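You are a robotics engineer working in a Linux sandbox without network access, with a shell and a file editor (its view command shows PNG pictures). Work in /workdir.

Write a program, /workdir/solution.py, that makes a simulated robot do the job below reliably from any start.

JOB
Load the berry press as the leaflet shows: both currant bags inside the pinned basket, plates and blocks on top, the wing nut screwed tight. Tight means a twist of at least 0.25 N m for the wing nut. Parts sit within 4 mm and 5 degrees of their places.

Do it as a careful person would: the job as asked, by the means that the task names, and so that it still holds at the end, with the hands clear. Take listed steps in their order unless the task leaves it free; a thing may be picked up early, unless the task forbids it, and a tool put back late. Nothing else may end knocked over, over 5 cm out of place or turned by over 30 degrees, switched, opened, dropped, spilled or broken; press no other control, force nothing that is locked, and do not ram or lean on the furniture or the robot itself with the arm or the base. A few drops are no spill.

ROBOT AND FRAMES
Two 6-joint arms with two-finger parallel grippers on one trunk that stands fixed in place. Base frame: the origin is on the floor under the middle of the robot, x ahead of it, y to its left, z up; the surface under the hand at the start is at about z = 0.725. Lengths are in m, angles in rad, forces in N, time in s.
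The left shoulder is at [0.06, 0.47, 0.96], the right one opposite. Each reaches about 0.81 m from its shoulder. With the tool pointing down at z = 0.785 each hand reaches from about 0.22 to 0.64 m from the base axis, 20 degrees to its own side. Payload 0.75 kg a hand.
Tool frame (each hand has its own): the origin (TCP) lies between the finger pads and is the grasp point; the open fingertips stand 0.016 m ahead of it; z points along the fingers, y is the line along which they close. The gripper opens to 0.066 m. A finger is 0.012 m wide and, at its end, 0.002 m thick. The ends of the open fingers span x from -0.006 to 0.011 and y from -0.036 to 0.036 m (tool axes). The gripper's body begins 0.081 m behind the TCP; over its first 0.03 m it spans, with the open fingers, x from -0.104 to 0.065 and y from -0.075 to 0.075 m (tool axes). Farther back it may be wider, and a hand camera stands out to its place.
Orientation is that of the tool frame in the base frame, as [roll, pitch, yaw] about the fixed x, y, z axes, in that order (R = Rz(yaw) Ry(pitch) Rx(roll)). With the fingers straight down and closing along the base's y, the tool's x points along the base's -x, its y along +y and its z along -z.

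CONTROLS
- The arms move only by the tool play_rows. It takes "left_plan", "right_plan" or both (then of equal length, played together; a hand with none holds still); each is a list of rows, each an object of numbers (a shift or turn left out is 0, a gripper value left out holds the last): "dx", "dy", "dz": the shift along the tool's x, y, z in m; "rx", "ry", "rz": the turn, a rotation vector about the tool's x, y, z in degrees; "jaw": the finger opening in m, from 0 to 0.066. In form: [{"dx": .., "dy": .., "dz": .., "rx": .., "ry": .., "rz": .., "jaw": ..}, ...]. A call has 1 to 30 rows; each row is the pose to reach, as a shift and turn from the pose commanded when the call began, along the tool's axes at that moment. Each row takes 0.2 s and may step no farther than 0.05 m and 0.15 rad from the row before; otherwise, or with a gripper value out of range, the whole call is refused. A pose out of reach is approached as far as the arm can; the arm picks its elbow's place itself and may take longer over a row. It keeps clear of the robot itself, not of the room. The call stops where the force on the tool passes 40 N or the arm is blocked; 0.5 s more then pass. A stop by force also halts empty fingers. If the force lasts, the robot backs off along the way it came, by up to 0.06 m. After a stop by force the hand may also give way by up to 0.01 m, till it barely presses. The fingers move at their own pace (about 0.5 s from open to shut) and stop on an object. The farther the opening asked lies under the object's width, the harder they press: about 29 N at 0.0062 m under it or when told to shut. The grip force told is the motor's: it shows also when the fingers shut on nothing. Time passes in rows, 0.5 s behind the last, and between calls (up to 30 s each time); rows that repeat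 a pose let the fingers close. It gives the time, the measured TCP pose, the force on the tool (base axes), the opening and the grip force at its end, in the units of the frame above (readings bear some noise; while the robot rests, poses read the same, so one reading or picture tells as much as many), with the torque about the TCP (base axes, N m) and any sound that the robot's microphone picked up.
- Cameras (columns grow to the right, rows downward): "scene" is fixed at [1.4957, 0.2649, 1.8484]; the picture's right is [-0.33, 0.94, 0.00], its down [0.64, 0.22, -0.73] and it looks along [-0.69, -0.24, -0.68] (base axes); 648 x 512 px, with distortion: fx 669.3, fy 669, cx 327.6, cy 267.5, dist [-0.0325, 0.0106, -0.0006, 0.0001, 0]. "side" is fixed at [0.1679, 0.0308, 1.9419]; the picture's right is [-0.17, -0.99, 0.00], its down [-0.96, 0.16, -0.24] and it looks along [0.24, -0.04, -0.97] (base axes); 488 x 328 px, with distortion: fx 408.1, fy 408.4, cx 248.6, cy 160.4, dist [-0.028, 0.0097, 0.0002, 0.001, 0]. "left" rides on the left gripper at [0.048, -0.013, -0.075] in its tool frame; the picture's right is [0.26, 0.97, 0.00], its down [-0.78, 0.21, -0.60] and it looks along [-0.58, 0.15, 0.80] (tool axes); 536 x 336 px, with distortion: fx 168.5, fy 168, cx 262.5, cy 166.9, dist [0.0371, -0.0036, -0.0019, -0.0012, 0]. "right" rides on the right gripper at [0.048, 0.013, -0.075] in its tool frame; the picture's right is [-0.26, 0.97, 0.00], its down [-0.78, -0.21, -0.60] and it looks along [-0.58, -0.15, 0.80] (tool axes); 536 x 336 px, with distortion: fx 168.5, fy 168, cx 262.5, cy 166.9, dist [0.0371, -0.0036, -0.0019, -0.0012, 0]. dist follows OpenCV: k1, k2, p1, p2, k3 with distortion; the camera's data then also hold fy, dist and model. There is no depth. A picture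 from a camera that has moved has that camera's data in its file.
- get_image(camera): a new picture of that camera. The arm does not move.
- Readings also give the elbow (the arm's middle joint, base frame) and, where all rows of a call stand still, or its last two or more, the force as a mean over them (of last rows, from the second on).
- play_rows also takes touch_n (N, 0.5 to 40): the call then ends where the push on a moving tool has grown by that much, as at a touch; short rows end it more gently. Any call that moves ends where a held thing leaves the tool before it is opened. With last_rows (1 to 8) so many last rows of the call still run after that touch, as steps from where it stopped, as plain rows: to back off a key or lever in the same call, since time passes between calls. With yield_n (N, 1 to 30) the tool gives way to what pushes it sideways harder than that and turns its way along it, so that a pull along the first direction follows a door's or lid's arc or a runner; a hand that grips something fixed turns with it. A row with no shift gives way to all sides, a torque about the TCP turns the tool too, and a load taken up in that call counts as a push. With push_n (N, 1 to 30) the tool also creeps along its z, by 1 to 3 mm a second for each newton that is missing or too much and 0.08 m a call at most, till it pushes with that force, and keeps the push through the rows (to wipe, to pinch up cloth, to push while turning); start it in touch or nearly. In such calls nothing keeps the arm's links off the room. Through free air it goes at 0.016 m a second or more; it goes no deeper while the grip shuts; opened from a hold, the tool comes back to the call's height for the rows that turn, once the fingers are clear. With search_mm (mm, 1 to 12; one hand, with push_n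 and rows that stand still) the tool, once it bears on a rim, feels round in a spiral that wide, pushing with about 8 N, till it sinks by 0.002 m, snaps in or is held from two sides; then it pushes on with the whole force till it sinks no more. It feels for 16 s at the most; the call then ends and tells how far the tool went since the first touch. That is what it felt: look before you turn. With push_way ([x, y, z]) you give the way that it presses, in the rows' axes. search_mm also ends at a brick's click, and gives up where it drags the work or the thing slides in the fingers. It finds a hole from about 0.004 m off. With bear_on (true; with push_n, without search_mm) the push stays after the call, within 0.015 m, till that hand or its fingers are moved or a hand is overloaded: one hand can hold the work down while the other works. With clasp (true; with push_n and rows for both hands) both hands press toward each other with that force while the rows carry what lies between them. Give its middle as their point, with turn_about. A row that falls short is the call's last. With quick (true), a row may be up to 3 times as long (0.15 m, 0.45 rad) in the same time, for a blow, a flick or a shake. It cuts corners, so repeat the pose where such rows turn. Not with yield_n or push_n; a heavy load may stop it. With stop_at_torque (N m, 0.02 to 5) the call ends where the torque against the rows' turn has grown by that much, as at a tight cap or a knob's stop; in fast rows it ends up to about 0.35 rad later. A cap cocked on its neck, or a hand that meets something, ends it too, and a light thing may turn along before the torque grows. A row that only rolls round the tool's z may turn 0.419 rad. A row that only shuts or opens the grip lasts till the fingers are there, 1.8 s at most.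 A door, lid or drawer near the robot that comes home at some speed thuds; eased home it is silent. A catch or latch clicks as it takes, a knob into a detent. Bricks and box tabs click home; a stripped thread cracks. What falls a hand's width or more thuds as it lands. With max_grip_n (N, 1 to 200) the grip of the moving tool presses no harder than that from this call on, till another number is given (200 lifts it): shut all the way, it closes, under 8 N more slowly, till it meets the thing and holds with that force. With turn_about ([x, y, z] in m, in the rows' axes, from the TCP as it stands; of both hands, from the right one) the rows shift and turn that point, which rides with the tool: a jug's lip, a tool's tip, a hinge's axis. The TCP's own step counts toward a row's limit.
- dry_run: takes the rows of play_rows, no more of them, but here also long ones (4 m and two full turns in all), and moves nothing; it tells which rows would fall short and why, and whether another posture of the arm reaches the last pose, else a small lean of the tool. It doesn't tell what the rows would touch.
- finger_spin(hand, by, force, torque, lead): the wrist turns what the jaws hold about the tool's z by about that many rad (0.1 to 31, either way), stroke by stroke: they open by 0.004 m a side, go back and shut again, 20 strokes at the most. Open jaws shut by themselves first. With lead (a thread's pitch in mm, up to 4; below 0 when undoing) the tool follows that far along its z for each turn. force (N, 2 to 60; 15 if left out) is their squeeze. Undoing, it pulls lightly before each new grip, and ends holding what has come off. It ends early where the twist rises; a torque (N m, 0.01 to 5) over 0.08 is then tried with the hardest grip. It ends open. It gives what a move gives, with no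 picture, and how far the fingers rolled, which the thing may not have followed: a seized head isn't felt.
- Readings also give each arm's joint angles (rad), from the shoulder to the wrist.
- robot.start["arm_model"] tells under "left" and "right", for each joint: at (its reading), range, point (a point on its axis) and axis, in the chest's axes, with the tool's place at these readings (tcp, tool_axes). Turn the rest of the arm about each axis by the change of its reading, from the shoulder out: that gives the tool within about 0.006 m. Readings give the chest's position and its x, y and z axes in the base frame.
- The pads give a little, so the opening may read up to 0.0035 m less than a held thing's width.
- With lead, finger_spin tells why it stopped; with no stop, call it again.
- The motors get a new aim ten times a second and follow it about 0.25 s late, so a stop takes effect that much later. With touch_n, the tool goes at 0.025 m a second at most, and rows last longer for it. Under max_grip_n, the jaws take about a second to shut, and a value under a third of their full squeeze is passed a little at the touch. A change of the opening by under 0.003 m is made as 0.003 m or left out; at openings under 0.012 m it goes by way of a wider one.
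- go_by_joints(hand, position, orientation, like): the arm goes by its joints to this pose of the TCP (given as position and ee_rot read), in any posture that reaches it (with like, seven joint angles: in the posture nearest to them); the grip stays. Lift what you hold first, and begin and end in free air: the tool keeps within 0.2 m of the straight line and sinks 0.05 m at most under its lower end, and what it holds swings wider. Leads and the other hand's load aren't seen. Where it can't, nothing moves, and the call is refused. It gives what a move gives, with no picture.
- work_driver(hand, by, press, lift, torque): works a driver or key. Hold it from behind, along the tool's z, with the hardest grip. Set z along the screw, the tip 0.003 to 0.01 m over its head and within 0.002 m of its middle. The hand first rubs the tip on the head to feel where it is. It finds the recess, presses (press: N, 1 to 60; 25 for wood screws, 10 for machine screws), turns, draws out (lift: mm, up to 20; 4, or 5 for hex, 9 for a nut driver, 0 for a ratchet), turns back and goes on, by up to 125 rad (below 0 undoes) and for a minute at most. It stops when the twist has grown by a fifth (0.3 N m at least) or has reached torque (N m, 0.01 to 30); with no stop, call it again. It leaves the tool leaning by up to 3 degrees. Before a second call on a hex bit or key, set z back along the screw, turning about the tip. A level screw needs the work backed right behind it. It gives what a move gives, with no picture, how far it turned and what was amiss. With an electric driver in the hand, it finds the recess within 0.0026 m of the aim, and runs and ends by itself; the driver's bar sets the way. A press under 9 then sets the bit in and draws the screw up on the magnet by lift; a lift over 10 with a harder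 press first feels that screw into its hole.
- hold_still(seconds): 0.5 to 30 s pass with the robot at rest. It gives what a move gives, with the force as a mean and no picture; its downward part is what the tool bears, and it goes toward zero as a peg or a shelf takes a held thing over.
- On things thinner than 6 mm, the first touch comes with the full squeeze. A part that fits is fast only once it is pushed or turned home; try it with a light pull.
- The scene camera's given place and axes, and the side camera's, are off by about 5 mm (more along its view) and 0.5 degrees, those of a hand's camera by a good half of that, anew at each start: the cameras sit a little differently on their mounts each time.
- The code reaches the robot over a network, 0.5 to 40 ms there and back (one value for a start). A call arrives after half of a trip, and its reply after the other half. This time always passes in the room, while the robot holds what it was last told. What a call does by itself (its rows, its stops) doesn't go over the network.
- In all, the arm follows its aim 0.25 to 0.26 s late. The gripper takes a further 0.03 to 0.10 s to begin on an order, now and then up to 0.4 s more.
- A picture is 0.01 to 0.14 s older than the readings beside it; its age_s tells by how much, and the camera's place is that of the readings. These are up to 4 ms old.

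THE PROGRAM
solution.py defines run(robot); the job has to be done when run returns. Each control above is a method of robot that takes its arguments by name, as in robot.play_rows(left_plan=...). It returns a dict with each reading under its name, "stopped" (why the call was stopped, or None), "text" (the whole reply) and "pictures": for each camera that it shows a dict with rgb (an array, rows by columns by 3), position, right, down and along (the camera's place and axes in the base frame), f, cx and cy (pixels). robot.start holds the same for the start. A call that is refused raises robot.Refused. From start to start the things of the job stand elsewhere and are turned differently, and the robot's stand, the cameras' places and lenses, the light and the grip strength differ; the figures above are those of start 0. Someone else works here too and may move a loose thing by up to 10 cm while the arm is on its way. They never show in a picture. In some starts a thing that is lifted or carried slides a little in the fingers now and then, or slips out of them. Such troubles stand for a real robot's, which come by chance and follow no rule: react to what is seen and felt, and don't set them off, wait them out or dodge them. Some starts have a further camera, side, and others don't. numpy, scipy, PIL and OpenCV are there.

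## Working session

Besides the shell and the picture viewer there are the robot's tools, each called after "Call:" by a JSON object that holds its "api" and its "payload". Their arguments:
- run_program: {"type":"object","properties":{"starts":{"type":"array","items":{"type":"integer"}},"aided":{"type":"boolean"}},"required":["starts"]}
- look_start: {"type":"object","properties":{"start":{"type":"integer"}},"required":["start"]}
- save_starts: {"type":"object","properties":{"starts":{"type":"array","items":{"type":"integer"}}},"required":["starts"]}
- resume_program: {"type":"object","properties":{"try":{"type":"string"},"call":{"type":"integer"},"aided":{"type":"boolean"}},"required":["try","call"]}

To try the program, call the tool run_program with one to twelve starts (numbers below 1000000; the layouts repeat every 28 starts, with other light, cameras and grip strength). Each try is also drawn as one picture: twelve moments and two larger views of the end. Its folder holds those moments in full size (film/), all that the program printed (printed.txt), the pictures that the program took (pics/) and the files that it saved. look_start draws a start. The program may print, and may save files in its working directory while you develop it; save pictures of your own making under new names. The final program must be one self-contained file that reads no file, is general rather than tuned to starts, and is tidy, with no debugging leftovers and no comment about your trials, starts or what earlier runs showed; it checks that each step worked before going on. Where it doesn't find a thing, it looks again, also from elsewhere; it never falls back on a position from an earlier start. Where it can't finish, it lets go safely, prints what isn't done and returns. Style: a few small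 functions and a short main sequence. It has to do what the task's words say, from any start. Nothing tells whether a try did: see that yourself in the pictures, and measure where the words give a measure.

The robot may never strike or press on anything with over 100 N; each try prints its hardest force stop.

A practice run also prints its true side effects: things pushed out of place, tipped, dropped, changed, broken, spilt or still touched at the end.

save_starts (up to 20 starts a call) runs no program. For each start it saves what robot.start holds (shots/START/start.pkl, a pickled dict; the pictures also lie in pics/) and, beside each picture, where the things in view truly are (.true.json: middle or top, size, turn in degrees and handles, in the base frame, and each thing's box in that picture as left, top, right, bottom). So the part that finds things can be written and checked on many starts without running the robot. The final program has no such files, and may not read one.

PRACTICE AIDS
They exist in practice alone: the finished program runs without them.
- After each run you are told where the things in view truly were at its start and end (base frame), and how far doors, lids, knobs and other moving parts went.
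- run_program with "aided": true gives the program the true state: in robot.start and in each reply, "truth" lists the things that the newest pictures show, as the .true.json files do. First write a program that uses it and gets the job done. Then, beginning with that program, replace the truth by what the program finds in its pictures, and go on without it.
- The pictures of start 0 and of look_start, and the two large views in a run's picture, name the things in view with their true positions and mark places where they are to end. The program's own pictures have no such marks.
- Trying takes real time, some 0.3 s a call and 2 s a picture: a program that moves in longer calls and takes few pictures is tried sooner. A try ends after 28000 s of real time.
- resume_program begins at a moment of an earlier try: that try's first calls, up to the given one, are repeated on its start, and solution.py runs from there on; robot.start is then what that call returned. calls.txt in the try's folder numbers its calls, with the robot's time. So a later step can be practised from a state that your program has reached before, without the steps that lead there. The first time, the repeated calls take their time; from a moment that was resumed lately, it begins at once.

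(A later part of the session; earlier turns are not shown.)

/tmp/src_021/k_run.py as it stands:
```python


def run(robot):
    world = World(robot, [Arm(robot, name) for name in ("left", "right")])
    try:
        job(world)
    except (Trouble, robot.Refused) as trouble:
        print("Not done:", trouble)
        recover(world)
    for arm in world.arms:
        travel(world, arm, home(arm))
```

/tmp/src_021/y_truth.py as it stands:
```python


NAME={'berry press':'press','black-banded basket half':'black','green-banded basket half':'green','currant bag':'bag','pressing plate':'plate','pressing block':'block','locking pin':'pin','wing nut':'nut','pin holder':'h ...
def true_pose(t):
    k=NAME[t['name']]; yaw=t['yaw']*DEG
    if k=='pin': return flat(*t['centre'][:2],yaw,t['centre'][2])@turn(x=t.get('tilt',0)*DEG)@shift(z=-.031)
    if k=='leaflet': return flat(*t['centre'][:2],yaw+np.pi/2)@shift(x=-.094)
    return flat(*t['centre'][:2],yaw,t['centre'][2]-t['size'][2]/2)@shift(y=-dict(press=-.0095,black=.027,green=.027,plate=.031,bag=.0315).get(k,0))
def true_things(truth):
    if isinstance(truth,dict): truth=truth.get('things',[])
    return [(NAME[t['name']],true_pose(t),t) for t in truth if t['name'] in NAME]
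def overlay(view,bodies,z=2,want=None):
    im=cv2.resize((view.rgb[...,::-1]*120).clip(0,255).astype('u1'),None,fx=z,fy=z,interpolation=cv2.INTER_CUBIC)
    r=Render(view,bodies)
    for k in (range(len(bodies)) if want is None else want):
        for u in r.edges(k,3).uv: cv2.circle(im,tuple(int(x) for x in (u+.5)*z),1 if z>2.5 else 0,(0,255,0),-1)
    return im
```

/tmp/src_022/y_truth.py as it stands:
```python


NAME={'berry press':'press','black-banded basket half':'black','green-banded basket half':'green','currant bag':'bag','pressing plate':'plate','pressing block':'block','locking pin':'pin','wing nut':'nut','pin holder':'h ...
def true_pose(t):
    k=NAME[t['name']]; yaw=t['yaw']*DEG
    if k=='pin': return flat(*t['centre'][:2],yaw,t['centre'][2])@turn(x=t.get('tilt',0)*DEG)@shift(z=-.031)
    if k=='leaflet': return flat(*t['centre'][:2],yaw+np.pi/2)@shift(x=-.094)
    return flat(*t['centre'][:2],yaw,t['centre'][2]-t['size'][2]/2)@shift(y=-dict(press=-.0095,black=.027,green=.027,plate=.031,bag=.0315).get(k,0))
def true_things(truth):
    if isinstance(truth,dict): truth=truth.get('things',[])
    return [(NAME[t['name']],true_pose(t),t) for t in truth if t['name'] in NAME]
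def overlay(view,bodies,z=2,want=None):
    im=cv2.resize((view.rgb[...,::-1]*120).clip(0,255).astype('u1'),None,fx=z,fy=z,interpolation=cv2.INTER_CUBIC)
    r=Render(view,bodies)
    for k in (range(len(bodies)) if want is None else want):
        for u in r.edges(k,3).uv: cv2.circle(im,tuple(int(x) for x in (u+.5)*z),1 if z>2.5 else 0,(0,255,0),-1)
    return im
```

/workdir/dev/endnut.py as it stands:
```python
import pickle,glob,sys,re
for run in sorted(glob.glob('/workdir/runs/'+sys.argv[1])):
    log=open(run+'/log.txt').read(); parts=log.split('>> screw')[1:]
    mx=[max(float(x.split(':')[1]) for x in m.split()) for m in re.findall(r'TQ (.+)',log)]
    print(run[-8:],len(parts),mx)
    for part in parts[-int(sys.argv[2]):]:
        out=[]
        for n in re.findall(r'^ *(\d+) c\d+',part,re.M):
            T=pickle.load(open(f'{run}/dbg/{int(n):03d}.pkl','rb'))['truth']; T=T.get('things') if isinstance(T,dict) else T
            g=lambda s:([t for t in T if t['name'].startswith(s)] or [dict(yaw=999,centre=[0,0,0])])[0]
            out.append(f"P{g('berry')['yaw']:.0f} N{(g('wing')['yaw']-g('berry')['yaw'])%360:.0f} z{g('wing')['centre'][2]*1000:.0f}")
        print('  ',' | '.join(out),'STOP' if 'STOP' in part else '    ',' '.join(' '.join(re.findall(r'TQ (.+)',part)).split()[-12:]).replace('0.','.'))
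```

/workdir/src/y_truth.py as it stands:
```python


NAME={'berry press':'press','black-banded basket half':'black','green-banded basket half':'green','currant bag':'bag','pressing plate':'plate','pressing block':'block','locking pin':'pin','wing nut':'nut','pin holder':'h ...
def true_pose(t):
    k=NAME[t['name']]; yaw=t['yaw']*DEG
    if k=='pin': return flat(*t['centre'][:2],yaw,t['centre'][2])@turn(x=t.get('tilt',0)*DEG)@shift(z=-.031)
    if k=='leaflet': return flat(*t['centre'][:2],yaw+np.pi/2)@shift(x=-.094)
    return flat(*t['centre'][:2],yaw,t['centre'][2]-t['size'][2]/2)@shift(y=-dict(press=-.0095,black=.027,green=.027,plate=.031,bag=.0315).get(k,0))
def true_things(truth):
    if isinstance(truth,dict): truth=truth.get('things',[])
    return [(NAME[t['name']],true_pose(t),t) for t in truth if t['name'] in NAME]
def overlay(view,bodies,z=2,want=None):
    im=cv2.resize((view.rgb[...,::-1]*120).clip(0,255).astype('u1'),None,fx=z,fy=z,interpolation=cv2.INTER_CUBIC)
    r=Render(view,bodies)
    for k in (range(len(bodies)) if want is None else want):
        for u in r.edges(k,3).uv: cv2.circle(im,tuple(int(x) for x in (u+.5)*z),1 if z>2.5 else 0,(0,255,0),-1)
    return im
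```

```bash
cd /workdir; cat src/f_plan.py src/g_grasp.py
```

```text
# ---------------------------------------------------------------- ways through the room

# Boxes round the hand in the tool frame: hand camera, rail, camera bracket, wrist.
HAND = Mesh.cover(MM * np.concatenate([box(28, 71, -30, 30, -92, -55), box(-41, 41, -79, 79, -116, -65),
                                       box(-119, -30, -27, 27, -142, -85), box(-45, 45, -41, 41, -240, -110)]), .012)
FINGER_SKIN = Mesh.cover(FINGERS[1].quads, .005)


def hand_points(opening):
    finger = FINGER_SKIN + [0, opening / 2, 0]
    return np.concatenate([HAND, finger, finger * [1, -1, 1]])


class Terrain:
    """The height of what stands on and round the table, seen from above."""

    CELL, CORNER = .0015, np.array([0, -.75])

    def __init__(self, world, without=()):
        self.heights, self.widened = np.full((700, 1000), TABLE - .003, "f4"), {}
        self.heights[:int(.18 / self.CELL)] = .835  # The robot's platform.
        for hint in world.hints:
            if hint[:2] == (LAST_SEEN, "press"):  # Its spindle may stand anywhere round there.
                cv2.circle(self.heights, np.array(self.cells(hint.spot))[::-1].tolist(), int(.2 / self.CELL), THREAD, -1)
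        self.heights[:, int(1.42 / self.CELL):] = 2  # The wall on the left.
        for thing in world.known():
            if thing not in without:
                points = apply(thing.T, thing.mesh.skin)
                np.maximum.at(self.heights, self.cells(points), points[:, 2].astype("f4"))

    def cells(self, points):
        index = ((points[..., :2] - self.CORNER) / self.CELL).astype(int)
        return index[..., 0].clip(0, 699), index[..., 1].clip(0, 999)

    def room(self, points, margin):
        """How far sets of points stay above everything within a margin round them."""
        if margin not in self.widened:
            disk = cv2.getStructuringElement(cv2.MORPH_ELLIPSE, (2 * round(margin / self.CELL) + 1,) * 2)
            self.widened[margin] = cv2.dilate(self.heights, disk)
        return (points[..., 2] - self.widened[margin][self.cells(points)]).min(-1)


def route(world, arm, goal):
    """Tool poses that lead to the goal over all things. A load is kept low, so that it cannot fall far."""
    start, terrain = arm.true, Terrain(world, [arm.load])
    points = [hand_points(arm.jaw), hand_points(arm.width)] + ([apply(arm.in_hand, arm.load.mesh.cloud)] if arm.load else [])
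    a, b = arm.readings(np.array([start, goal]))
    across = np.array([arm.reached(q) for q in np.linspace(a, b, 2 + int(pacing(arm, [start, goal])[-1] * 1.5))])
    apart = cdist(across[:, :2, 3], across[:, :2, 3]) + cdist(*[pacing(arm, across)[:, None]] * 2) * .008
    if arm.load:
        across[:, 2, 3] = np.minimum(across[:, 2, 3], start[2, 3])
    for _ in range(3):
        room = np.minimum(terrain.room(apply(across, np.concatenate(points)), .025) - .028,
                          terrain.room(arm.forearm(across), .04))
        need = np.minimum(-room, TABLE + .36 - across[:, 2, 3])
        across[:, 2, 3] += (need - (8 if arm.load else 1.5) * apart ** 2).max(1).clip(0)
        across = np.array([arm.reached(q) for q in arm.readings(across)])
    rows = pacing(arm, across)
    path = [arm.reached(q) for q in interp1d(rows / rows[-1], arm.readings(across), axis=0)(eased(rows[-1]))]
    return straight(start, level(start, across[0])) + path + straight(level(goal, across[-1]), goal)


def level(T, other):
    """A pose, raised to the height of another."""
    return shift(z=other[2, 3] - T[2, 3]) @ T


def pacing(arm, poses):
    """How many rows at full pace it takes to get from the first of some tool poses to each one."""
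    poses = np.array(poses)
    turns, shifts = np.diff(arm.readings(poses), axis=0), np.diff(poses[:, :3, 3], axis=0)
    return np.r_[0, np.cumsum(np.maximum(abs(turns).max(1) / .11, norm(shifts, axis=1) / .035) + .001)]


def travel(world, arm, goal):
    for other in world.arms:
        if other is not arm and norm((other.true - home(other))[:3, 3]) > .05:
            other.follow(route(world, other, home(other)))
    arm.follow(route(world, arm, goal))


def home(arm):
    return shift(.28, .44 * arm.side, TABLE + .3) @ DOWN


def strain(arm, tools):
    """A cost for the arm's posture at tool poses; infinite out of reach."""
    margin = arm.margin(tools)
    return np.where(margin > .03, (1 - margin / .3).clip(0) ** 2, np.inf)


def view_of(world, point, distance, arms=None, yaw=0.0):
    """Takes the best placed arm to where its camera looks down on a point, turned by about yaw, and looks."""
    angles = DEG * np.array(list(product(range(-90, 91, 30), range(-40, 21, 10), range(-30, 31, 15))))
    tools = np.tile(np.eye(4), (len(angles), 1, 1))
    tools[:, :3, :3] = Rotation.from_euler("ZYX", angles + [yaw, 0, 0]).as_matrix()
    tools = pose(point) @ tools @ DOWN @ shift(x=-.01, z=-distance)
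    costs = (angles ** 2 * [.3, 3, 3]).sum(1) + (.03 - Terrain(world).room(apply(tools, hand_points(OPEN)), .025)).clip(0) * 1e3
    arms = arms or world.arms
    costs = np.array([costs + strain(arm, tools) for arm in arms])
    which, k = np.unravel_index(costs.argmin(), costs.shape)
    if costs[which, k] > 10:
        return view_of(world, point, distance + .04, arms, yaw) if distance < .35 else None
    arms[which].jaw = OPEN
    travel(world, arms[which], tools[k])
    return arms[which]


# ---------------------------------------------------------------- places on the press

FLOOR, THREAD = TABLE + 33.6 * MM, TABLE + 168.4 * MM
# The parts in the leaflet's order, with their sides of the press. Side 1 is the spout's.
SIDES = dict(bag=(0, 1), black=(0,), green=(1,), pin=(0, 1), plate=(0, 1), block=(0, 1), nut=(0,))
TURNS = dict(pin=range(0, 360, 20), block=(0, 180), nut=range(0, 360, 20))
BAG_PLAY = np.array([1.5 * MM, 1.5 * MM, 1.5 * DEG])  # How far a bag may be off before its half has to follow it.
Seat = namedtuple("Seat", "kind side degrees")


def seats(kind, sides):
    return [Seat(kind, side, degrees) for side in sides for degrees in TURNS.get(kind, (0,))]


def place(world, kind, side):
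    """Where a part belongs."""
    x, z = dict(pin=(77, 91.3), plate=(0, 106), block=(21, 133.6), nut=(0, 168.4)).get(kind, (0, 33.6))
    press = world.press.T
    return flat(*press[:2, 3], heading(press) + side * np.pi) @ shift(x * MM, 0, z * MM)


def seat_pose(world, seat, height=0):
    """Where to bring a part, while it is that high (mm): as near to its place as the parts that are in allow."""
    kind, side, degrees = seat
    T, sign = place(world, kind, side), 1 - 2 * side

    def point(name, x=0, y=0, z=0):
        return apply(world.placed[name].T, MM * np.array([[x, y, z]]))[0]

    if kind == "bag":
        T = T @ shift(y=.7 * MM)  # Room for a finger between the bags.
    elif kind in ("black", "green") and height > 20:
        x, y, _ = apply(inv(T), point(("bag", side), z=66)[None])[0]
        off = np.array([x, y, heading(inv(T) @ world.placed["bag", side].T)])
        T = T @ flat(*off - off.clip(-BAG_PLAY, BAG_PLAY), 0)
    elif kind == "pin":
        T[:2, 3] = (point(("black", 0), 77 * sign, z=84) + 2 * point(("green", 1), -77 * sign, z=98))[:2] / 3
    elif kind == "plate":
        T[:2, 3] = (T[:2, 3] + point((("black", 0), ("green", 1))[side], z=90)[:2]) / 2
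    elif kind == "block":
        a, b = point(("plate", 0), 21 * sign, 29, 27.6), point(("plate", 1), -21 * sign, 29, 27.6)
        x, _, z = apply(inv(T), (a + b)[None] / 2)[0]
        T = flat(*(T @ shift(x / 2))[:2, 3], np.arctan2(b[0] - a[0], a[1] - b[1]), T[2, 3] + z)
    return T @ turn(z=degrees * DEG)


def misfit(world, kind, side):
    """How far a part is from its place, with 1 for as much as may pass."""
    thing, goal = world.placed[kind, side], place(world, kind, side)
    marks = thing.mesh.middle[None] if kind in ("pin", "nut") else thing.mesh.crown
    miss = min((apply(thing.T, marks) - apply(goal @ turn(z=angle), marks) for angle in (0, np.pi)), key=norm) / MM
    return max(norm(miss.mean(0)) / (3.5 + 1.5 * (kind == "pin")), norm(miss, axis=1).max() / (5.5 + (kind == "bag")))


# ---------------------------------------------------------------- grasps

# tool is a pose in the thing's frame. Rough grasps serve only to shift a thing on the table.
Grasp = namedtuple("Grasp", "tool width cost rough")
Option = namedtuple("Option", "cost arm grasp where spare")
Move = namedtuple("Move", "cost thing arm grasp spare where seat")
NO_MOVE, RELAY_COST = Move(np.inf, *[None] * 6), 1.5


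def grasps(width, contacts, leans=range(-45, 46, 5), skews=(0,), rough=False):
    """Contacts are x, y, z (mm), the turn of the closing line from the thing's y (degrees), and a cost."""
    return [Grasp(pose(np.array(point) * MM) @ turn(z=(yaw + flip) * DEG) @ DOWN @ turn(y=lean * DEG)
                  @ turn(x=skew * DEG) @ pose(-PAD), width * MM, cost + (skew / 12) ** 2, rough or skew != 0)
            for *point, yaw, cost in contacts for flip in (0, 180) for lean in leans for skew in skews]


def on_arc(radius, height, angles, cost):
    return [(-radius * np.sin(a * DEG), radius * np.cos(a * DEG), height, a, (a / cost) ** 2) for a in angles]


SKEWED = dict(leans=range(-40, 41, 20), skews=(-24, -16, -8, 8, 16, 24))
HALF_GRASPS = grasps(8, on_arc(61, 86, np.arange(-3, 4) * 15.2, 35))
GRASPS = dict(
    bag=grasps(43, [(x, 31 - x * x / 220, 58, -x / 4, (x / 20) ** 2) for x in range(-24, 25, 6)])
    + grasps(43, [(0, 31, 52, 0, 0)], **SKEWED),
    black=HALF_GRASPS,
    green=HALF_GRASPS,
    plate=grasps(14, [(x, 29, 22, 0, (x / 30) ** 2) for x in range(-30, 31, 6)])
    + grasps(18, [(0, 29, 32.5, 90, 1)], rough=True) + grasps(14, [(0, 29, 25, 0, 0)], **SKEWED),
    block=grasps(22, [(0, y, 17, 90, (y / 30) ** 2) for y in range(-30, 31, 6)])
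    + grasps(22, [(0, 0, 17, 90, 0)], **SKEWED),
    nut=grasps(31, [(0, 0, 25, a, (a / 60) ** 2) for a in (-30, -15, 0, 15, 30)])
    + grasps(31, [(0, 0, 27, 0, 0)], **SKEWED),
    pin=grasps(16, [(0, 0, 52, 90, 0)], [0, -15, -30, -45, -49, -53, -57, -61, -65])
    + grasps(16, [(0, 0, 51, 90, 0)], [*range(-130, -49, 10), *range(50, 131, 10)], range(-18, 19, 6), True)
    + grasps(6, [(0, 0, z, 90, 1) for z in (22, 32)], [*range(-120, -59, 15), *range(60, 121, 15)], rough=True))
# A long part should not stick out of the camera's picture.
GRASPS["block"] = [g._replace(cost=g.cost + (max(inv(g.tool)[0, 3] - .012, 0) / .012) ** 2) for g in GRASPS["block"]]
SPARE, TIGHT_SPARE = 16 * MM, 5 * MM


def present_grasp(arm):
    return Grasp(inv(arm.in_hand), arm.width, 0, False)


def posture_cost(arm, tools):
    return strain(arm, tools) + .5 * (np.arccos(-tools[..., 2, 2].clip(-1, 1)) / (40 * DEG)) ** 2


def crowding(terrain, arm, tools, opening):
    """A cost for how near the arm comes to things on its way down to tool poses."""
    points = apply(tools, hand_points(opening))
    return np.select([terrain.room(arm.forearm(tools), .035) < 0]
                     + [terrain.room(points, margin * MM) < least * MM for margin, least in ((1.5, 0), (3, 1), (4.5, 2), (7.5, 3))],
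                     [np.inf, np.inf, 1.5, .6, .2], 0)


def distrust(thing, tools):
    """A cost for grasps that are like those which went wrong with this thing."""
    return sum(np.exp(-((tools - tool) ** 2 * [4, 4, 4, 4000]).sum((1, 2))) for tool in thing.mishaps)


def options(world, thing, poses, taking, usable=None, arms=None):
    """The ways to take a thing from these poses, or to seat it at them; the cheapest first."""
    terrain, found = Terrain(world, [thing]), []
    usable = [g for g in usable or GRASPS[thing.kind] if taking or not g.rough]
    for width, group in groupby(usable, attrgetter("width")):
        group = list(group)
        holds = np.array([g.tool for g in group])
        for T, arm, spare in product(poses, arms or world.arms, (SPARE, SPARE / 2) if taking else (TIGHT_SPARE,)):
            tools = T @ holds
            costs = posture_cost(arm, tools) + strain(arm, shift(z=.04) @ tools) + .8 * (spare == SPARE / 2)
            costs += distrust(thing, holds) / 2
            within = np.flatnonzero(costs < np.inf)
            costs[within] += crowding(terrain, arm, tools[within], width + spare)
            found += [Option(cost + g.cost / 2, arm, g, T, spare) for cost, g in zip(costs, group) if cost < np.inf]
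    return sorted(found, key=attrgetter("cost"))


def free_spots(world, thing, terrain, keep_out):
    """Poses of rest on the table with room all round."""
    others = np.concatenate([keep_out] + [apply(t.T, t.mesh.cloud)[:, :2] for t in world.known() if t is not thing])
    tree, rest, grid = cKDTree(others), resting(thing.kind), table_grid(.03).reshape(-1, 3)
    grid = grid[terrain.room(grid[:, None], .03) > 0]
    poses = np.array([flat(x, y, yaw * DEG) @ rest for x, y, _ in grid for yaw in range(0, 360, 20)])
    points = apply(poses, thing.mesh.cloud[::len(thing.mesh.cloud) // 80])[..., :2]
    low, high = world.extent
    inside = ((points > low) & (points < high)).all((1, 2))
    return poses[inside][tree.query(points[inside], distance_upper_bound=.02)[0].min(1) > .02]


def stopover(world, thing, picks, places=(), keep_out=np.empty((0, 2))):
    """The best move to a free spot of the table from which one of the places can be served."""
    legs = [varied(ends, resting(thing.kind)) for ends in ((picks, places) if places else (picks,))]
    terrain = Terrain(world, [thing])
    spots = free_spots(world, thing, terrain, keep_out)
    if not all(legs) or not len(spots):
        return NO_MOVE
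    costs = [np.array([o.cost + posture_cost(o.arm, spots @ o.grasp.tool) for o in ends]) for ends in legs]
    ways = 3 * norm(spots[:, :2, 3] - thing.T[:2, 3], axis=1)

    def best(ends, costs, spot):
        likely = [ends[k]._replace(cost=costs[k]) for k in np.argsort(costs)[:4]]
        return min((o._replace(cost=o.cost + crowding(terrain, o.arm, spot @ o.grasp.tool, o.grasp.width + SPARE))
                    for o in likely), key=attrgetter("cost"))

    move, least = NO_MOVE, ways + sum(c.min(0) for c in costs)
    for k in np.argsort(least)[:300]:
        if least[k] < move.cost:
            first, *_ = ends = [best(ends, c[:, k], spots[k]) for ends, c in zip(legs, costs)]
            cost = ways[k] + sum(o.cost for o in ends)
            if cost < move.cost:
                move = Move(cost, thing, first.arm, first.grasp, first.spare, spots[k], None)
    return move


def varied(found, rest):
    """Of each arm the best options, unlike in their slant, that keep the hand over the table for a thing at rest."""
    clear = [o for o in found if apply(rest @ o.grasp.tool, HAND)[:, 2].min() > 0]
    best = {(o.arm, *np.round(o.grasp.tool[:3, 1:3] * 5).ravel()): o for o in clear[::-1]}.values()
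    ranked = sorted(best, key=attrgetter("cost"))
    return [o for arm in {o.arm for o in ranked} for o in [o for o in ranked if o.arm is arm][:30]]


def plan(world, thing, seats):
    """The best next move of a thing toward one of the seats."""
    poses = [seat_pose(world, seat) for seat in seats]
    picks, places = options(world, thing, [thing.T], True), options(world, thing, poses, False)
    if not picks or not places:
        return NO_MOVE
    taking, seat_of = {(o.arm, id(o.grasp)): o for o in picks[::-1]}, dict(zip(map(id, poses), seats))
    moves = [NO_MOVE] + [Move(pick.cost + o.cost, thing, o.arm, o.grasp, pick.spare, o.where, seat_of[id(o.where)])
                         for o in places if (pick := taking.get((o.arm, id(o.grasp))))]
    if min(move.cost for move in moves) > picks[0].cost + places[0].cost + RELAY_COST:
        move = stopover(world, thing, picks, places)
        moves.append(move._replace(cost=move.cost + RELAY_COST))
    return min(moves, key=attrgetter("cost"))
```

```bash
cd /workdir; cat src/h_move.py src/i_job.py src/k_run.py
```

```text
# ---------------------------------------------------------------- finding and carrying

SURVEY = ((.47, .03), (.27, .06), (.27, .38), (.42, .36), (.56, .38), (.7, .4), (.64, .14))
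# The way into a seat, in mm: heights over the seat and distances kept from the spindle. The points in the air
# tell how well to hit them; at those inside the part may catch; trim is how well it should stand in the end.
Way = namedtuple("Way", "over inside trim")
HALF_IN = ((62, 0), (40, 0), (16, 2), (-3, 2), (-2, -1))
WAYS_IN = dict(bag=Way(((90, 14, 6), (28, 3, 3), (13, 1, 1.5)), ((-2, 0),), 2),
               black=Way(((108, 3, 5), (82, 0, 1.5)), HALF_IN, np.inf),
               green=Way(((110, 5, 4), (82, 0, 1.5)), HALF_IN, np.inf),
               pin=Way(((62, 0, 3), (46, 0, 1.2)), ((33, 0), (18, 0), (-3, 0)), np.inf),
               plate=Way(((62, 12, 5), (43, 2, 3), (33, 0, 1.2)), ((21, 0), (9, 0), (-4, 0)), 1.2),
               block=Way(((38, 10, 5), (21, 1, 3), (11, 0, 1.2)), ((-3, 0),), 1),
               nut=Way(((28, 0, 3), (12, 0, 1)), ((-3, 0),), np.inf))
ONTO_TABLE = Way(((30, 0, 9), (10, 0, 6)), ((-2, 0),), np.inf)


def look_at(world, point, distance, arms=None, anew=(), yaw=0.0):
    arm = view_of(world, np.array(point), distance, arms, yaw)
    return arm and world.look(arm, anew)


def survey(world):
    for arm in world.arms:
        arm.jump(home(arm))
    for arm, (x, y) in product(world.arms, SURVEY):
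        look_at(world, (x, y * arm.side, TABLE), .3, [arm])
    search(world, *COUNTS)
    points = np.concatenate([apply(t.T, t.mesh.cloud)[:, :2] for t in world.known() if t.loose])
    world.extent = points.min(0), points.max(0)
    return True


def search(world, *urgent):
    """Looks for missing things where they are suspected, and for the urgent kinds all over the table."""
    spots, seen = [(x + more, y + more, TABLE) for more in (0, .06) for y in (.1, .3, .5, -.1, -.3, -.5)
                   for x in (.25, .37, .49, .61, .73)], []
    while wanted := {t.kind for t in world.missing() if t.loose}:
        hints = [hint for hint in world.hints if hint.kind in wanted and not world.taken(hint.spot)
                 and all(norm(hint.spot - spot) > .03 for spot in seen)]
        if hints and len(seen) < 15:
            seen.append(max(hints, key=attrgetter("weight")).spot)
            look_at(world, seen[-1], .2)
        elif spots and wanted & set(urgent):
            look_at(world, spots.pop(0), .25, yaw=.6 * (-1) ** len(spots))
        else:
            break
    world.hints = [hint for hint in world.hints if hint.kind in wanted and hint.weight == LAST_SEEN]


def at_hand(world, kind):
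    """The things of a kind that are not in their places yet. If none is known, it is searched for."""
    for urgent in ((), (kind,)):
        search(world, *urgent)
        if found := [t for t in world.known(kind) if t not in world.placed.values()]:
            return found
    raise Failure(f"the {kind} is not to be found")


def confirm(world, thing):
    """Makes sure that the last picture showed a loose thing where it was thought to be."""
    if thing.T is not None and thing.loose and (thing.fit or 0) < .55 * GOOD_FIT[thing.kind]:
        world.lose(thing, thing.middle)
    if thing.T is None:
        raise Trouble(f"the {thing.kind} is not where it was")


def inspect(world, thing):
    """Looks at a thing from near by, and makes sure of its pose."""
    look_at(world, thing.middle, .11 + thing.mesh.radius, anew=[thing])
    confirm(world, thing)


def take(world, move):
    arm, thing, grasp = move.arm, move.thing, move.grasp
    arm.jaw = min(grasp.width + move.spare, OPEN)
    start = thing.T
    thing.mishaps.append(grasp.tool)  # Until the move has come to a good end.
    travel(world, arm, shift(z=.05) @ start @ grasp.tool)
    for height in (.018, -.0015 * (thing.kind != "pin")):  # Round a lying pin, the fingers just clear the table.
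        world.look(arm)
        confirm(world, thing)
        if norm(gap(thing.T, start)[:3]) > .012:
            raise Trouble(f"the {thing.kind} has shifted")
        arm.line(shift(z=height) @ thing.T @ grasp.tool, free=height > 0)
    if norm(gap(arm.true, thing.T @ grasp.tool)[:3]) > .006:
        raise Trouble(f"the fingers did not get round the {thing.kind}")
    arm.grip(0)
    if not -.007 < arm.width - grasp.width < .005 + .007 * grasp.rough:
        raise Trouble(f"the {thing.kind} is not well between the fingers")
    arm.load, arm.source, arm.in_hand, arm.imprint = thing, thing.T, inv(arm.true) @ thing.T, None
    world.unseat(thing)


def gauge_pin(world, arm, goal):
    """A pin may swing between the fingers, which shows only at its tip. Looks at that before three backgrounds."""
    degrees, scores = np.arange(-40, 41), 0
    swings = np.array([pose(PAD) @ turn(y=angle * DEG) @ pose(-PAD) for angle in degrees])
    for height in (120, 95, 70):
        travel(world, arm, shift(z=height * MM) @ goal(height) @ inv(arm.in_hand))
        view = world.look(arm)
        scores += tip_scores(view, arm.true @ swings @ arm.in_hand) / 3
    if scores.max() > scores[abs(degrees) < 4].max() + .15:
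        arm.in_hand = swings[scores.argmax()] @ arm.in_hand
        arm.load.T = arm.true @ arm.in_hand
        if not options(world, arm.load, [goal(0)], False, [present_grasp(arm)], [arm]):
            raise Trouble("the pin has swung between the fingers")


def lower(world, arm, goal, way):
    """Leads the load down to its goal, watching it, and wiggles it where it catches. Tells whether it got down."""
    load, mesh = arm.load, arm.load.mesh

    def tool(height, out):
        T = shift(z=height * MM) @ goal(height)
        if out:
            away = (apply(T, mesh.middle[None])[0] - world.press.T[:3, 3])[:2]
            T = shift(*away / norm(away) * out * MM) @ T
        return T @ inv(arm.in_hand)

    def miss(*point):
        return (apply(arm.true @ arm.in_hand, mesh.foot) - apply(tool(*point) @ arm.in_hand, mesh.foot)) / MM

    def watch():
        world.look(arm)
        if way is not ONTO_TABLE and norm(gap(arm.in_hand, held)[3:]) > 10 * DEG:
            raise Trouble(f"the {load.kind} has turned between the fingers")

    def steer(height, out, tolerance):
        for attempt in range(5):
            if norm(miss(height, out) * [1, 1, .3 * (height > 0)], axis=1).max() < tolerance * (1 + attempt / 4):
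                break
            arm.line(tool(height, out), .012, free=height > 0)
            watch()

    def above():
        return miss(0, 0)[:, 2].mean()

    if norm((apply(arm.true, HAND) - apply(tool(0, 0), HAND))[:, :2], axis=1).max() > .025:
        travel(world, arm, tool(*way.over[0][:2]))
        world.look(arm)
        if way is not ONTO_TABLE:
            confirm(world, world.press)
    held = arm.in_hand
    for point in [point for point in way.over[:-1] if point[0] < above() + 15] + [way.over[-1]]:
        steer(*point)
    for height, out in way.inside:
        for reach in (0, 1.5, 2.5, 3.5):
            if reach > 2:
                arm.imprint = None
                steer(above() + 5, out, 1.5)
            arm.follow(straight(arm.true, tool(height, out), .01) + wiggle(tool(height, out), reach), free=False)
            watch()
            if miss(max(height, 0), out)[:, 2].max() < 4 + (height > 0) + reach / 2:
                break
        else:
            return above() < 6
    steer(-1, 0, way.trim)
    return True


def let_go(world, arm):
    """Opens the fingers as far as there is room, and draws the hand up."""
    thing, terrain = arm.load, Terrain(world, [arm.load])
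    arm.load = None
    openings = [o for o in arm.width + MM * np.array([22, 17, 13, 10]) if terrain.room(apply(arm.true, hand_points(o)), .006) > .003]
    arm.grip(max(openings + [arm.width + .006, .014]))
    if thing:
        world.loosen(thing, thing.T, spread(1.5, 2))
    arm.line(shift(z=.05) @ arm.true, free=False)


def carry(world, move):
    """Takes a thing and sets it down, in its seat or on the table."""
    arm, thing, seat = move.arm, move.thing, move.seat
    take(world, move)
    arm.line(shift(z=.03) @ arm.true)
    world.look(arm)
    goal, way = (partial(seat_pose, world, seat), WAYS_IN[thing.kind]) if seat else (lambda _: move.where, ONTO_TABLE)
    if seat and thing.kind == "pin":
        gauge_pin(world, arm, goal)
    if not lower(world, arm, goal, way):
        raise Trouble(f"the {thing.kind} does not go down into its place")
    if seat:
        world.placed[seat.kind, seat.side] = thing
        world.press.loose = thing.loose = False
    thing.mishaps.pop()
    let_go(world, arm)
    world.look(arm)


def recover(world):
    """After trouble: sets a load that is still held down on the table, and clears the hands."""
    for arm in world.arms:
        thing = arm.load
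        if thing and arm.width < EMPTY:
            world.lose(thing, np.r_[arm.true[:2, 3], TABLE])
            arm.load = None
        elif thing:
            spot = stopover(world, thing, [Option(0, arm, present_grasp(arm), None, TIGHT_SPARE)]).where
            lower(world, arm, lambda _: arm.source if spot is None else spot, ONTO_TABLE)
        if arm.true[2, 3] < TABLE + .25:
            let_go(world, arm)
        arm.load = None


# ---------------------------------------------------------------- the job

SNUG, TIGHT = .16, .55  # Readings in N m, with an allowance for the friction in the wrist.
LONGEST_LEAD = .04  # How far the command may run ahead of the soft arm when it pulls.


def look_over(world):
    """Looks at the parts on the press from two sides. Gives, for each one in sight, how well it fits at best."""
    arm, fits = min(world.arms, key=lambda arm: norm((arm.true - world.press.T)[:2, 3])), {}
    for thing in world.placed.values():
        world.loosen(thing, thing.T, spread(1, 1), thing.T @ pose(thing.mesh.middle))
    for yaw in (-.8, .8):
        view = look_at(world, world.press.T[:3, 3] + [0, 0, .12], .13, [arm], yaw=yaw)
        for bag in world.known("bag") if view and ("green", 1) not in world.placed else ():
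            if not bag.loose and bag.fit is not None and bag.fit < .5 * GOOD_FIT["bag"]:  # A half may have shoved it.
                world.refit(arm, view, bag, bag.T @ pose(bag.mesh.middle), (0, 0, 1), spread((8, 8, 1), (1, 1, 3)))
        fits.update({t: max(t.fit, fits.get(t, 0)) for t in world.placed.values() if t.fit is not None})
    return fits


def correction(world):
    """Checks the parts that went in last. Gives the move to seat one anew that sits badly, if it can be taken."""
    fits, latest = look_over(world), max((kind for kind, _ in world.placed), key=list(SIDES).index)
    for side in SIDES[latest]:
        thing = world.placed.get((latest, side))
        if thing in fits and fits[thing] < .05:
            world.lose(thing, thing.middle)
            raise Trouble(f"the {latest} is not in its place")
        if thing and thing.corrections < 2 and misfit(world, latest, side) > 1:
            move = plan(world, thing, seats(latest, [side]))
            if move.thing:
                print(f"The {latest} sits badly and is taken again.")
                thing.corrections += 1
                return move


def next_move(world):
    """The move that brings the next part into its place, or to where it can be taken there. None if all are in."""
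    for kind in SIDES:
        if free := seats(kind, [side for side in SIDES[kind] if (kind, side) not in world.placed]):
            thing = min(at_hand(world, kind), key=lambda t: plan(world, t, free).cost)
            inspect(world, thing)
            move = plan(world, thing, free)
            if move.thing is None:
                raise Trouble(f"no way to bring the {kind} to its place")
            return move


def install(world):
    """One step of loading the press. Tells whether all parts are in."""
    if not world.placed and not fetch_press(world):
        return False
    move = world.placed and correction(world) or next_move(world)
    if move:
        carry(world, move)
    return not move


def fork(arm, nut, yaw, height=0.0):
    """The tool's pose with the open fingers astride the nut's hub, leaning as far as the arm's reach demands."""
    x, y, _ = nut.T[:3, 3] - arm.shoulder
    lean = max(1 - .55 / norm((x, y)), 0) / arm.hand
    return pose(nut.T[:3, 3] + [0, 0, .02 + height]) @ turn(lean * y, -lean * x) @ turn(z=yaw) @ DOWN @ pose(-PAD)


def twist(arm, nut, yaw, end):
    """Turns the fork to a heading, in smaller steps once the nut resists. Tells whether it stays put under a firm twist."""
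    torques = [0]
    while yaw > end and min(torques[-2:]) < TIGHT:
        yaw -= (0 if torques[-1] > TIGHT else 2 if max(torques[-4:]) > SNUG else 6) * DEG
        arm.follow([fork(arm, nut, yaw)], False)
        torques.append(arm.reply[arm.name + "_ft_torque"][2])
    return min(torques[-2:]) >= TIGHT


def screw(world):
    """Turns the nut on by half a turn: the open fingers push its wings round. Tells whether it is tight."""
    nut = world.placed["nut", 0]
    arm = min(world.arms, key=lambda arm: norm((nut.T[:3, 3] - arm.shoulder)[:2]))
    spin, yaw = min(((arm.joints(fork(arm, nut, yaw))[5] + 2.7) % (2 * np.pi) - 2.7, yaw)
                    for yaw in heading(nut.T) + np.array([0, np.pi]))
    arm.jaw = .05
    travel(world, arm, fork(arm, nut, yaw, .033))
    world.look(arm)
    arm.line(fork(arm, nut, yaw), free=False)
    if arm.true[2, 3] > fork(arm, nut, yaw)[2, 3] + .008:
        nut.T = nut.T @ turn(z=90 * DEG)
        raise Trouble("the fingers did not get down between the nut's wings")
    world.tight = twist(arm, nut, yaw, yaw + spin - 2.5)
    yaw = heading(arm.true @ DOWN)
    nut.T = flat(*nut.T[:2, 3], yaw + 59 * DEG, nut.T[2, 3] - .8 * MM)
    world.loosen(nut, nut.T, spread((0, 0, 1), (0, 0, 3)))
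    arm.follow(straight(arm.true, fork(arm, nut, yaw + .5)) + straight(fork(arm, nut, yaw + .5), fork(arm, nut, yaw + .5, .033)), False)
    world.look(arm)
    return world.tight


def persist(world, step, limit):
    """Repeats a step until it tells that it is through, clearing the hands after each trouble."""
    troubles = 0
    for _ in range(limit):
        try:
            if troubles:
                recover(world)
            if step(world):
                return
            troubles = 0
        except (Trouble, world.robot.Refused) as trouble:
            troubles += 1
            if troubles > 7:
                raise Failure(trouble)
            print("Trying again:", trouble)
    raise Failure(f"the step '{step.__name__}' does not come to an end")


def in_the_way(world, spot):
    """The things that the press would meet on its way to a spot, and points that cover this way."""
    press = world.press
    outline = apply(press.T, press.mesh.cloud[::25])[:, :2]
    swept = np.concatenate([outline + (spot - press.T[:2, 3]) * t for t in np.linspace(.2, 1, 6)])
    tree = cKDTree(swept)
    return [t for t in world.known() if t is not press
            and tree.query(apply(t.T, t.mesh.cloud[::5])[:, :2], distance_upper_bound=.02)[0].min() < .014], swept


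def best_spot(world):
    """Where the press should stand for both arms to work on it, weighed against the effort of getting it there."""
    here = world.press.T[:2, 3]

    def cost(spot):
        far = np.array([norm(spot - arm.shoulder[:2]) for arm in world.arms])
        effort = 0
        if spot is not here:
            blockers = in_the_way(world, spot)[0]
            effort = .7 + 4 * norm(spot - here) + sum(1 if t.kind in GRASPS else np.inf for t in blockers)
        return (((far - .58).clip(0) / .045) ** 2).sum() + (max(far.min() - .575, 0) / .02) ** 2 + effort

    nearest = max(world.extent[0][0] + .065, .37)
    return min([here] + [np.array([nearest + x, y]) for x in np.arange(0, .12, .02) for y in np.arange(-.1, .09, .02)], key=cost)


def drag(world, spot):
    """Pinches the tray's rim and pulls the press along the table."""
    press = world.press
    way = inv(press.T)[:2, :2] @ (spot - press.T[:2, 3])
    angle = np.arctan2(-way[0], way[1]) / DEG
    rim = [(x, y, z, a, ((a - angle) / 8) ** 2) for x, y, z, a, _ in on_arc(98, 43, angle + np.arange(-15, 16, 5), 1)]
    picks = options(world, press, [press.T], True, grasps(4, rim, range(-40, 41, 10), (-16, -8, 0, 8, 16)))
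    ahead = shift(*spot - press.T[:2, 3]) @ press.T
    pick = min(picks, key=lambda o: o.cost + posture_cost(o.arm, ahead @ o.grasp.tool), default=None)
    if pick is None:
        raise Trouble("the press is out of reach")
    arm = pick.arm
    take(world, Move(0, press, arm, pick.grasp, pick.spare, None, None))
    goal, arm.load, lead = arm.true, None, 0
    for _ in range(25):
        start, rest = arm.true, spot - world.press.T[:2, 3]
        if norm(rest) < .012 or arm.width < .0005 or arm.margin(start) < 0:
            break
        goal[:2, 3] = start[:2, 3] + rest / norm(rest) * (min(norm(rest), .02) + lead)
        arm.line(goal, .01, free=False)
        gained = (arm.true - start)[:2, 3]
        if lead == LONGEST_LEAD and norm(gained) < .003:
            break
        lead, press.T = min(norm((goal - arm.true)[:2, 3]), LONGEST_LEAD), shift(*gained) @ press.T
        world.loosen(press, press.T, spread((4, 4, 0), (0, 0, 5)))
        world.look(arm)
    arm.jump(arm.read)
    press.mishaps.pop()
    let_go(world, arm)


def hemmed_in(world, spot):
    """The parts that could not be taken any more once the basket stands at a spot."""
    later, yaw = copy(world), heading(world.press.T)
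    later.things = press, black, green = [copy(t) for t in world.things if t.kind in ("press", "black", "green")]
    press.T, black.T, green.T = flat(*spot, yaw), flat(*spot, yaw, FLOOR), flat(*spot, yaw + np.pi, FLOOR)
    return [t for t in world.known("pin", "plate", "block", "nut")
            if norm(t.middle[:2] - spot) < .2 and not options(later, t, [t.T], True)]


def put_aside(world, thing, keep_out):
    inspect(world, thing)
    move = stopover(world, thing, options(world, thing, [thing.T], True), keep_out=keep_out)
    if move.thing is None:
        raise Trouble(f"no room to put the {thing.kind} aside")
    carry(world, move)


def orient(world):
    """Looks round the press till the spout shows, since the tray looks much the same from six sides."""
    for yaw, (x, y), arm in product((0, 1.2), ((-.1, 0), (0, -.1), (0, .1), (.1, 0)), world.arms):
        view = look_at(world, world.press.middle + [x, y, 0], .22, [arm], yaw=yaw)
        angle = view and world.spout_heading(arm, view)
        if angle is not None:
            world.put(world.press, flat(*world.press.T[:2, 3], angle), ON_TABLE)
            return world.update(arm, view)
    raise Trouble("the spout is not to be seen")


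def fetch_press(world):
    """One step toward having the press where both arms reach it. Tells whether it is there."""
    press, = at_hand(world, "press")
    inspect(world, press)
    spot = best_spot(world)
    there = norm(spot - press.T[:2, 3]) < .02
    blockers, swept = in_the_way(world, spot)
    blockers = ([] if there else blockers) + hemmed_in(world, spot)
    if blockers:
        put_aside(world, blockers[0], np.r_[swept, spot + 1.3 * (swept[-len(swept) // 6:] - spot)])
    elif there:
        orient(world)
    else:
        drag(world, spot)
    return there and not blockers


def verify(world):
    look_over(world)
    for kind, side in world.placed:
        if kind != "nut" and misfit(world, kind, side) > 1.5:
            print(f"Not sure that the {kind} sits well.")
    if world.placed["nut", 0].T[2, 3] > THREAD - 7 * MM:
        print("Not done: the nut is tight, but not down on the blocks.")
    return True


def withdraw(world):
    recover(world)
    for arm in world.arms:
        travel(world, arm, home(arm))
    return True


def run(robot):
    world = World(robot, [Arm(robot, name) for name in ("left", "right")])
    try:
        persist(world, survey, 3)
        persist(world, install, 50)
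        persist(world, screw, 24)
        persist(world, verify, 3)
    except Failure as failure:
        left = [kind for kind in SIDES for side in SIDES[kind] if (kind, side) not in world.placed]
        print(f"Not done: {failure}. Still to go in: {', '.join(left) or 'nothing'}. Nut tight: {world.tight}.")
    with suppress(Failure):
        persist(world, withdraw, 3)
```

```bash
cd /workdir; cat dev/x_probe.py; cat mk.sh; python dev/endnut.py '032_*' 2 | cut -c1-600
```

```text
def _truth_angle(w,arm):
    w.robot.get_image(camera=arm.name); T=true_things(D.truth or [])
    n=[t['yaw'] for k,_,t in T if k=='nut']; p=[t['yaw'] for k,_,t in T if k=='press']
    return (n[0]-p[0])%360 if n and p else -1
_verify=verify
def verify(w):
    _verify(w); w.robot.hold_still(seconds=20)
    global twist
    def twist(arm,nut,yaw,end):
        arm.follow([fork(arm,nut,yaw-a*DEG) for a in range(0,50,3)],False); rec=[]
        for a in np.arange(50,80,1.):
            arm.follow([fork(arm,nut,yaw-a*DEG)]*2,False); q=arm.reply[arm.name+'_ft_torque'][2]
            rec.append('%.0f:%.2f:%s'%(heading(arm.true@DOWN)/DEG,q,'%.0f'%_truth_angle(w,arm) if q>.12 or a==50 else ''))
            if q>1.1: break
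        L('PROBE',arm.name,*rec); return True
    _screw0(w); return True
#!/bin/bash
# mk.sh [state.pkl] [extra.py]: development build
cd /workdir; cat src/[a-k]_*.py src/y_truth.py src/z_dbg.py > solution.py
[ -n "$1" ] && echo "RESUME='/workdir/$1'" >> solution.py
[ -n "$2" ] && cat $2 >> solution.py
python -m py_compile solution.py
start226 13 [0.11, 0.1, 0.12, 0.11, 0.14, 0.09, 0.12, 0.11, 0.1, 0.09, 0.09, 0.12, 2.24]
   P-100 N243 z903 | P-100 N63 z903      -28:.12 -34:.08 -40:.05 -46:.01 -52:.11 -58:.04 -64:.08 -70:.05 -76:.05 -82:.09 -88:.07 -94:.06
   P-100 N63 z903 | P-105 N348 z902 | P-105 N351 z902 | P-105 N351 z902 | P-105 N351 z902 | P-106 N357 z902      15:.63 14:.19 13:.57 12:.32 11:2.24 11:.29 9:.48 8:.39 6:1.45 5:.34 3:1.11 2:1.24
start227 13 [0.1, 0.08, 0.11, 0.1, 0.09, 0.11, 0.12, 0.1, 0.11, 0.09, 0.1, 0.09, 0.61]
   P-89 N297 z904 | P-89 N123 z903      -132:.07 -138:.07 -143:.09 -149:.05 -156:.07 -161:.04 -167:.07 -173:.06 -180:.05 175:.09 169:.03 162:.02
   P-89 N123 z903 | P-89 N33 z902 | P-89 N33 z902 | P-89 N33 z902 | P-89 N33 z902 | P-90 N22 z902      -54:.10 -61:.01 -67:.04 -73:.02 -78:.11 -85:.11 -91:.10 -97:.10 -102:.13 -108:.14 -114:.60 -115:.61
start228 12 [0.12, 0.1, 0.11, 0.12, 0.12, 0.11, 0.11, 0.12, 0.1, 0.13, 0.09, 0.59]
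   P-102 N128 z904 | P-102 N316 z903      -133:.05 -139:.05 -145:.06 -151:-.01 -157:.01 -163:.06 -169:.05 -175:.08 179:.05 173:.06 167:.06 161:.05
   P-102 N316 z903 | P-102 N179 z902 | P-102 N179 z902 | P-102 N179 z902 | P-102 N179 z902 | P-102 N170 z902      -132:.08 -138:.13 -144:.12 -149:.24 -151:.21 -153:.26 -155:.35 -157:.39 -159:.43 -160:.50 -162:.59 -162:.55
start229 13 [0.1, 0.12, 0.11, 0.13, 0.1, 0.12, 0.12, 0.1, 0.09, 0.12, 0.1, 0.1, 0.86]
   P-94 N239 z903 | P-94 N58 z902      -27:.05 -33:.06 -39:.02 -45:.07 -51:.08 -57:.03 -63:.05 -69:.05 -75:.04 -81:.05 -87:.08 -93:.10
   P-94 N58 z902 | P-94 N346 z902 | P-94 N346 z902 | P-94 N346 z902 | P-94 N346 z902 | P-94 N346 z902      30:.39 28:.28 26:.32 24:.11 22:.31 20:.45 18:.20 16:.37 13:.06 12:.53 12:.76 12:.86
start230 13 [0.12, 0.12, 0.12, 0.1, 0.1, 0.08, 0.11, 0.11, 0.11, 0.12, 0.09, 0.09, 1.1]
   P88 N57 z903 | P88 N237 z902      -27:.03 -33:.06 -39:.03 -45:.04 -51:.03 -57:.04 -63:.06 -69:.07 -75:.04 -81:.02 -87:.01 -93:.04
   P88 N237 z902 | P88 N152 z902 | P88 N152 z902 | P88 N152 z902 | P88 N152 z902 | P88 N154 z902      16:.22 14:.12 12:.70 11:-.02 9:.13 8:.25 5:.05 3:.00 1:.02 1:.54 1:1.10 0:1.06
start231 13 [0.1, 0.11, 0.1, 0.11, 0.11, 0.09, 0.11, 0.1, 0.1, 0.12, 0.1, 0.11, 0.97]
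   P-5 N222 z904 | P-5 N43 z903      -130:.05 -136:.10 -142:.08 -148:.07 -154:.04 -160:.05 -167:.01 -172:.09 -178:.07 176:.06 170:.06 164:.01
   P-5 N43 z903 | P-5 N251 z902 | P-5 N251 z902 | P-5 N251 z902 | P-5 N251 z902 | P-5 N250 z902      -156:.39 -158:.20 -160:.59 -161:.16 -162:.15 -164:.28 -166:.47 -168:.23 -170:.33 -172:.19 -173:.55 -174:.97
start232 13 [0.1, 0.1, 0.12, 0.11, 0.1, 0.1, 0.1, 0.11, 0.1, 0.1, 0.11, 0.1, 0.75]
   P-99 N244 z903 | P-99 N65 z903      -26:.03 -32:.05 -38:.03 -44:.03 -50:.03 -56:.03 -62:.03 -68:.08 -74:.05 -80:.08 -86:.05 -92:.02
   P-99 N65 z903 | P-99 N17 z902 | P-99 N17 z902 | P-99 N17 z902 | P-99 N17 z902 | P-99 N12 z902      69:.07 63:.13 57:.18 55:.16 53:.15 51:.08 49:.17 47:.23 45:.10 43:.43 41:.55 39:.75
start233 13 [0.1, 0.11, 0.1, 0.1, 0.11, 0.11, 0.1, 0.1, 0.11, 0.12, 0.1, 0.1, 0.59]
   P-103 N241 z903 | P-103 N65 z902      -29:.03 -34:.03 -40:.07 -46:.05 -52:.08 -58:.07 -64:.07 -70:.07 -76:.08 -82:.10 -88:.06 -94:.07
   P-103 N65 z902 | P-103 N42 z902 | P-103 N42 z902 | P-103 N42 z902 | P-103 N42 z902 | P-103 N33 z902      89:.04 83:.05 77:.10 72:.17 70:.19 68:.24 66:.27 64:.37 63:.43 61:.49 59:.59 59:.55
start234 13 [0.11, 0.1, 0.1, 0.09, 0.13, 0.11, 0.12, 0.11, 0.12, 0.11, 0.1, 0.55, 1.15]
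   P-161 N190 z903 | P-161 N21 z902      -176:.29 -178:.36 -180:.35 179:.26 177:.35 175:.31 173:.34 171:.37 169:.55 167:.35 165:.44 163:.44
   P-161 N21 z902 | P-162 N312 z902 | P-162 N312 z902 | P-162 N312 z902 | P-162 N312 z902 | P-163 N308 z902      -53:.08 -55:-.03 -61:.02 -66:-.02 -72:1.15 -73:.00 -76:.02 -77:-.02 -79:.03 -85:.00 -88:.83 -89:.73
start235 13 [0.11, 0.1, 0.1, 0.1, 0.09, 0.11, 0.12, 0.1, 0.09, 0.11, 0.09, 0.09, 0.82]
   P177 N325 z903 | P177 N148 z903      -24:.05 -29:.07 -36:.09 -41:.08 -48:.09 -54:.06 -60:.07 -65:.06 -71:.08 -78:.07 -83:.03 -89:.06
   P177 N148 z903 | P176 N16 z902 | P176 N16 z902 | P176 N16 z902 | P176 N16 z902 | P176 N16 z902      -0:.02 -2:-.04 -4:.07 -10:.03 -15:.15 -22:.06 -27:.14 -34:.04 -40:.06 -46:.02 -49:.82 -49:.73
start236 13 [0.11, 0.11, 0.11, 0.1, 0.13, 0.12, 0.11, 0.12, 0.1, 0.09, 0.12, 0.14, 0.62]
   P-97 N60 z903 | P-97 N241 z903      -27:.07 -33:.06 -40:.09 -45:.04 -52:.10 -58:.07 -63:.06 -69:.06 -75:.07 -81:.01 -88:.01 -94:.01
   P-97 N241 z903 | P-97 N181 z902 | P-97 N181 z902 | P-97 N181 z902 | P-97 N181 z902 | P-97 N168 z902      50:.07 44:.11 39:.19 37:.15 35:.17 33:.24 31:.30 29:.42 27:.47 26:.51 24:.62 24:.62
start237 13 [0.11, 0.1, 0.11, 0.13, 0.12, 0.13, 0.1, 0.1, 0.11, 0.11, 0.11, 0.1, 0.62]
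   P-86 N118 z904 | P-86 N298 z903      -134:.08 -140:.08 -146:.08 -152:.06 -158:.05 -164:-.01 -170:.09 -176:.07 178:.06 172:.03 166:.06 160:.06
   P-86 N298 z903 | P-86 N200 z902 | P-86 N200 z902 | P-86 N200 z902 | P-86 N200 z902 | P-86 N192 z902      -104:.09 -110:.20 -112:.16 -114:.26 -116:.29 -117:.30 -119:.42 -121:.43 -122:.57 -122:.53 -124:.62 -124:.57
```

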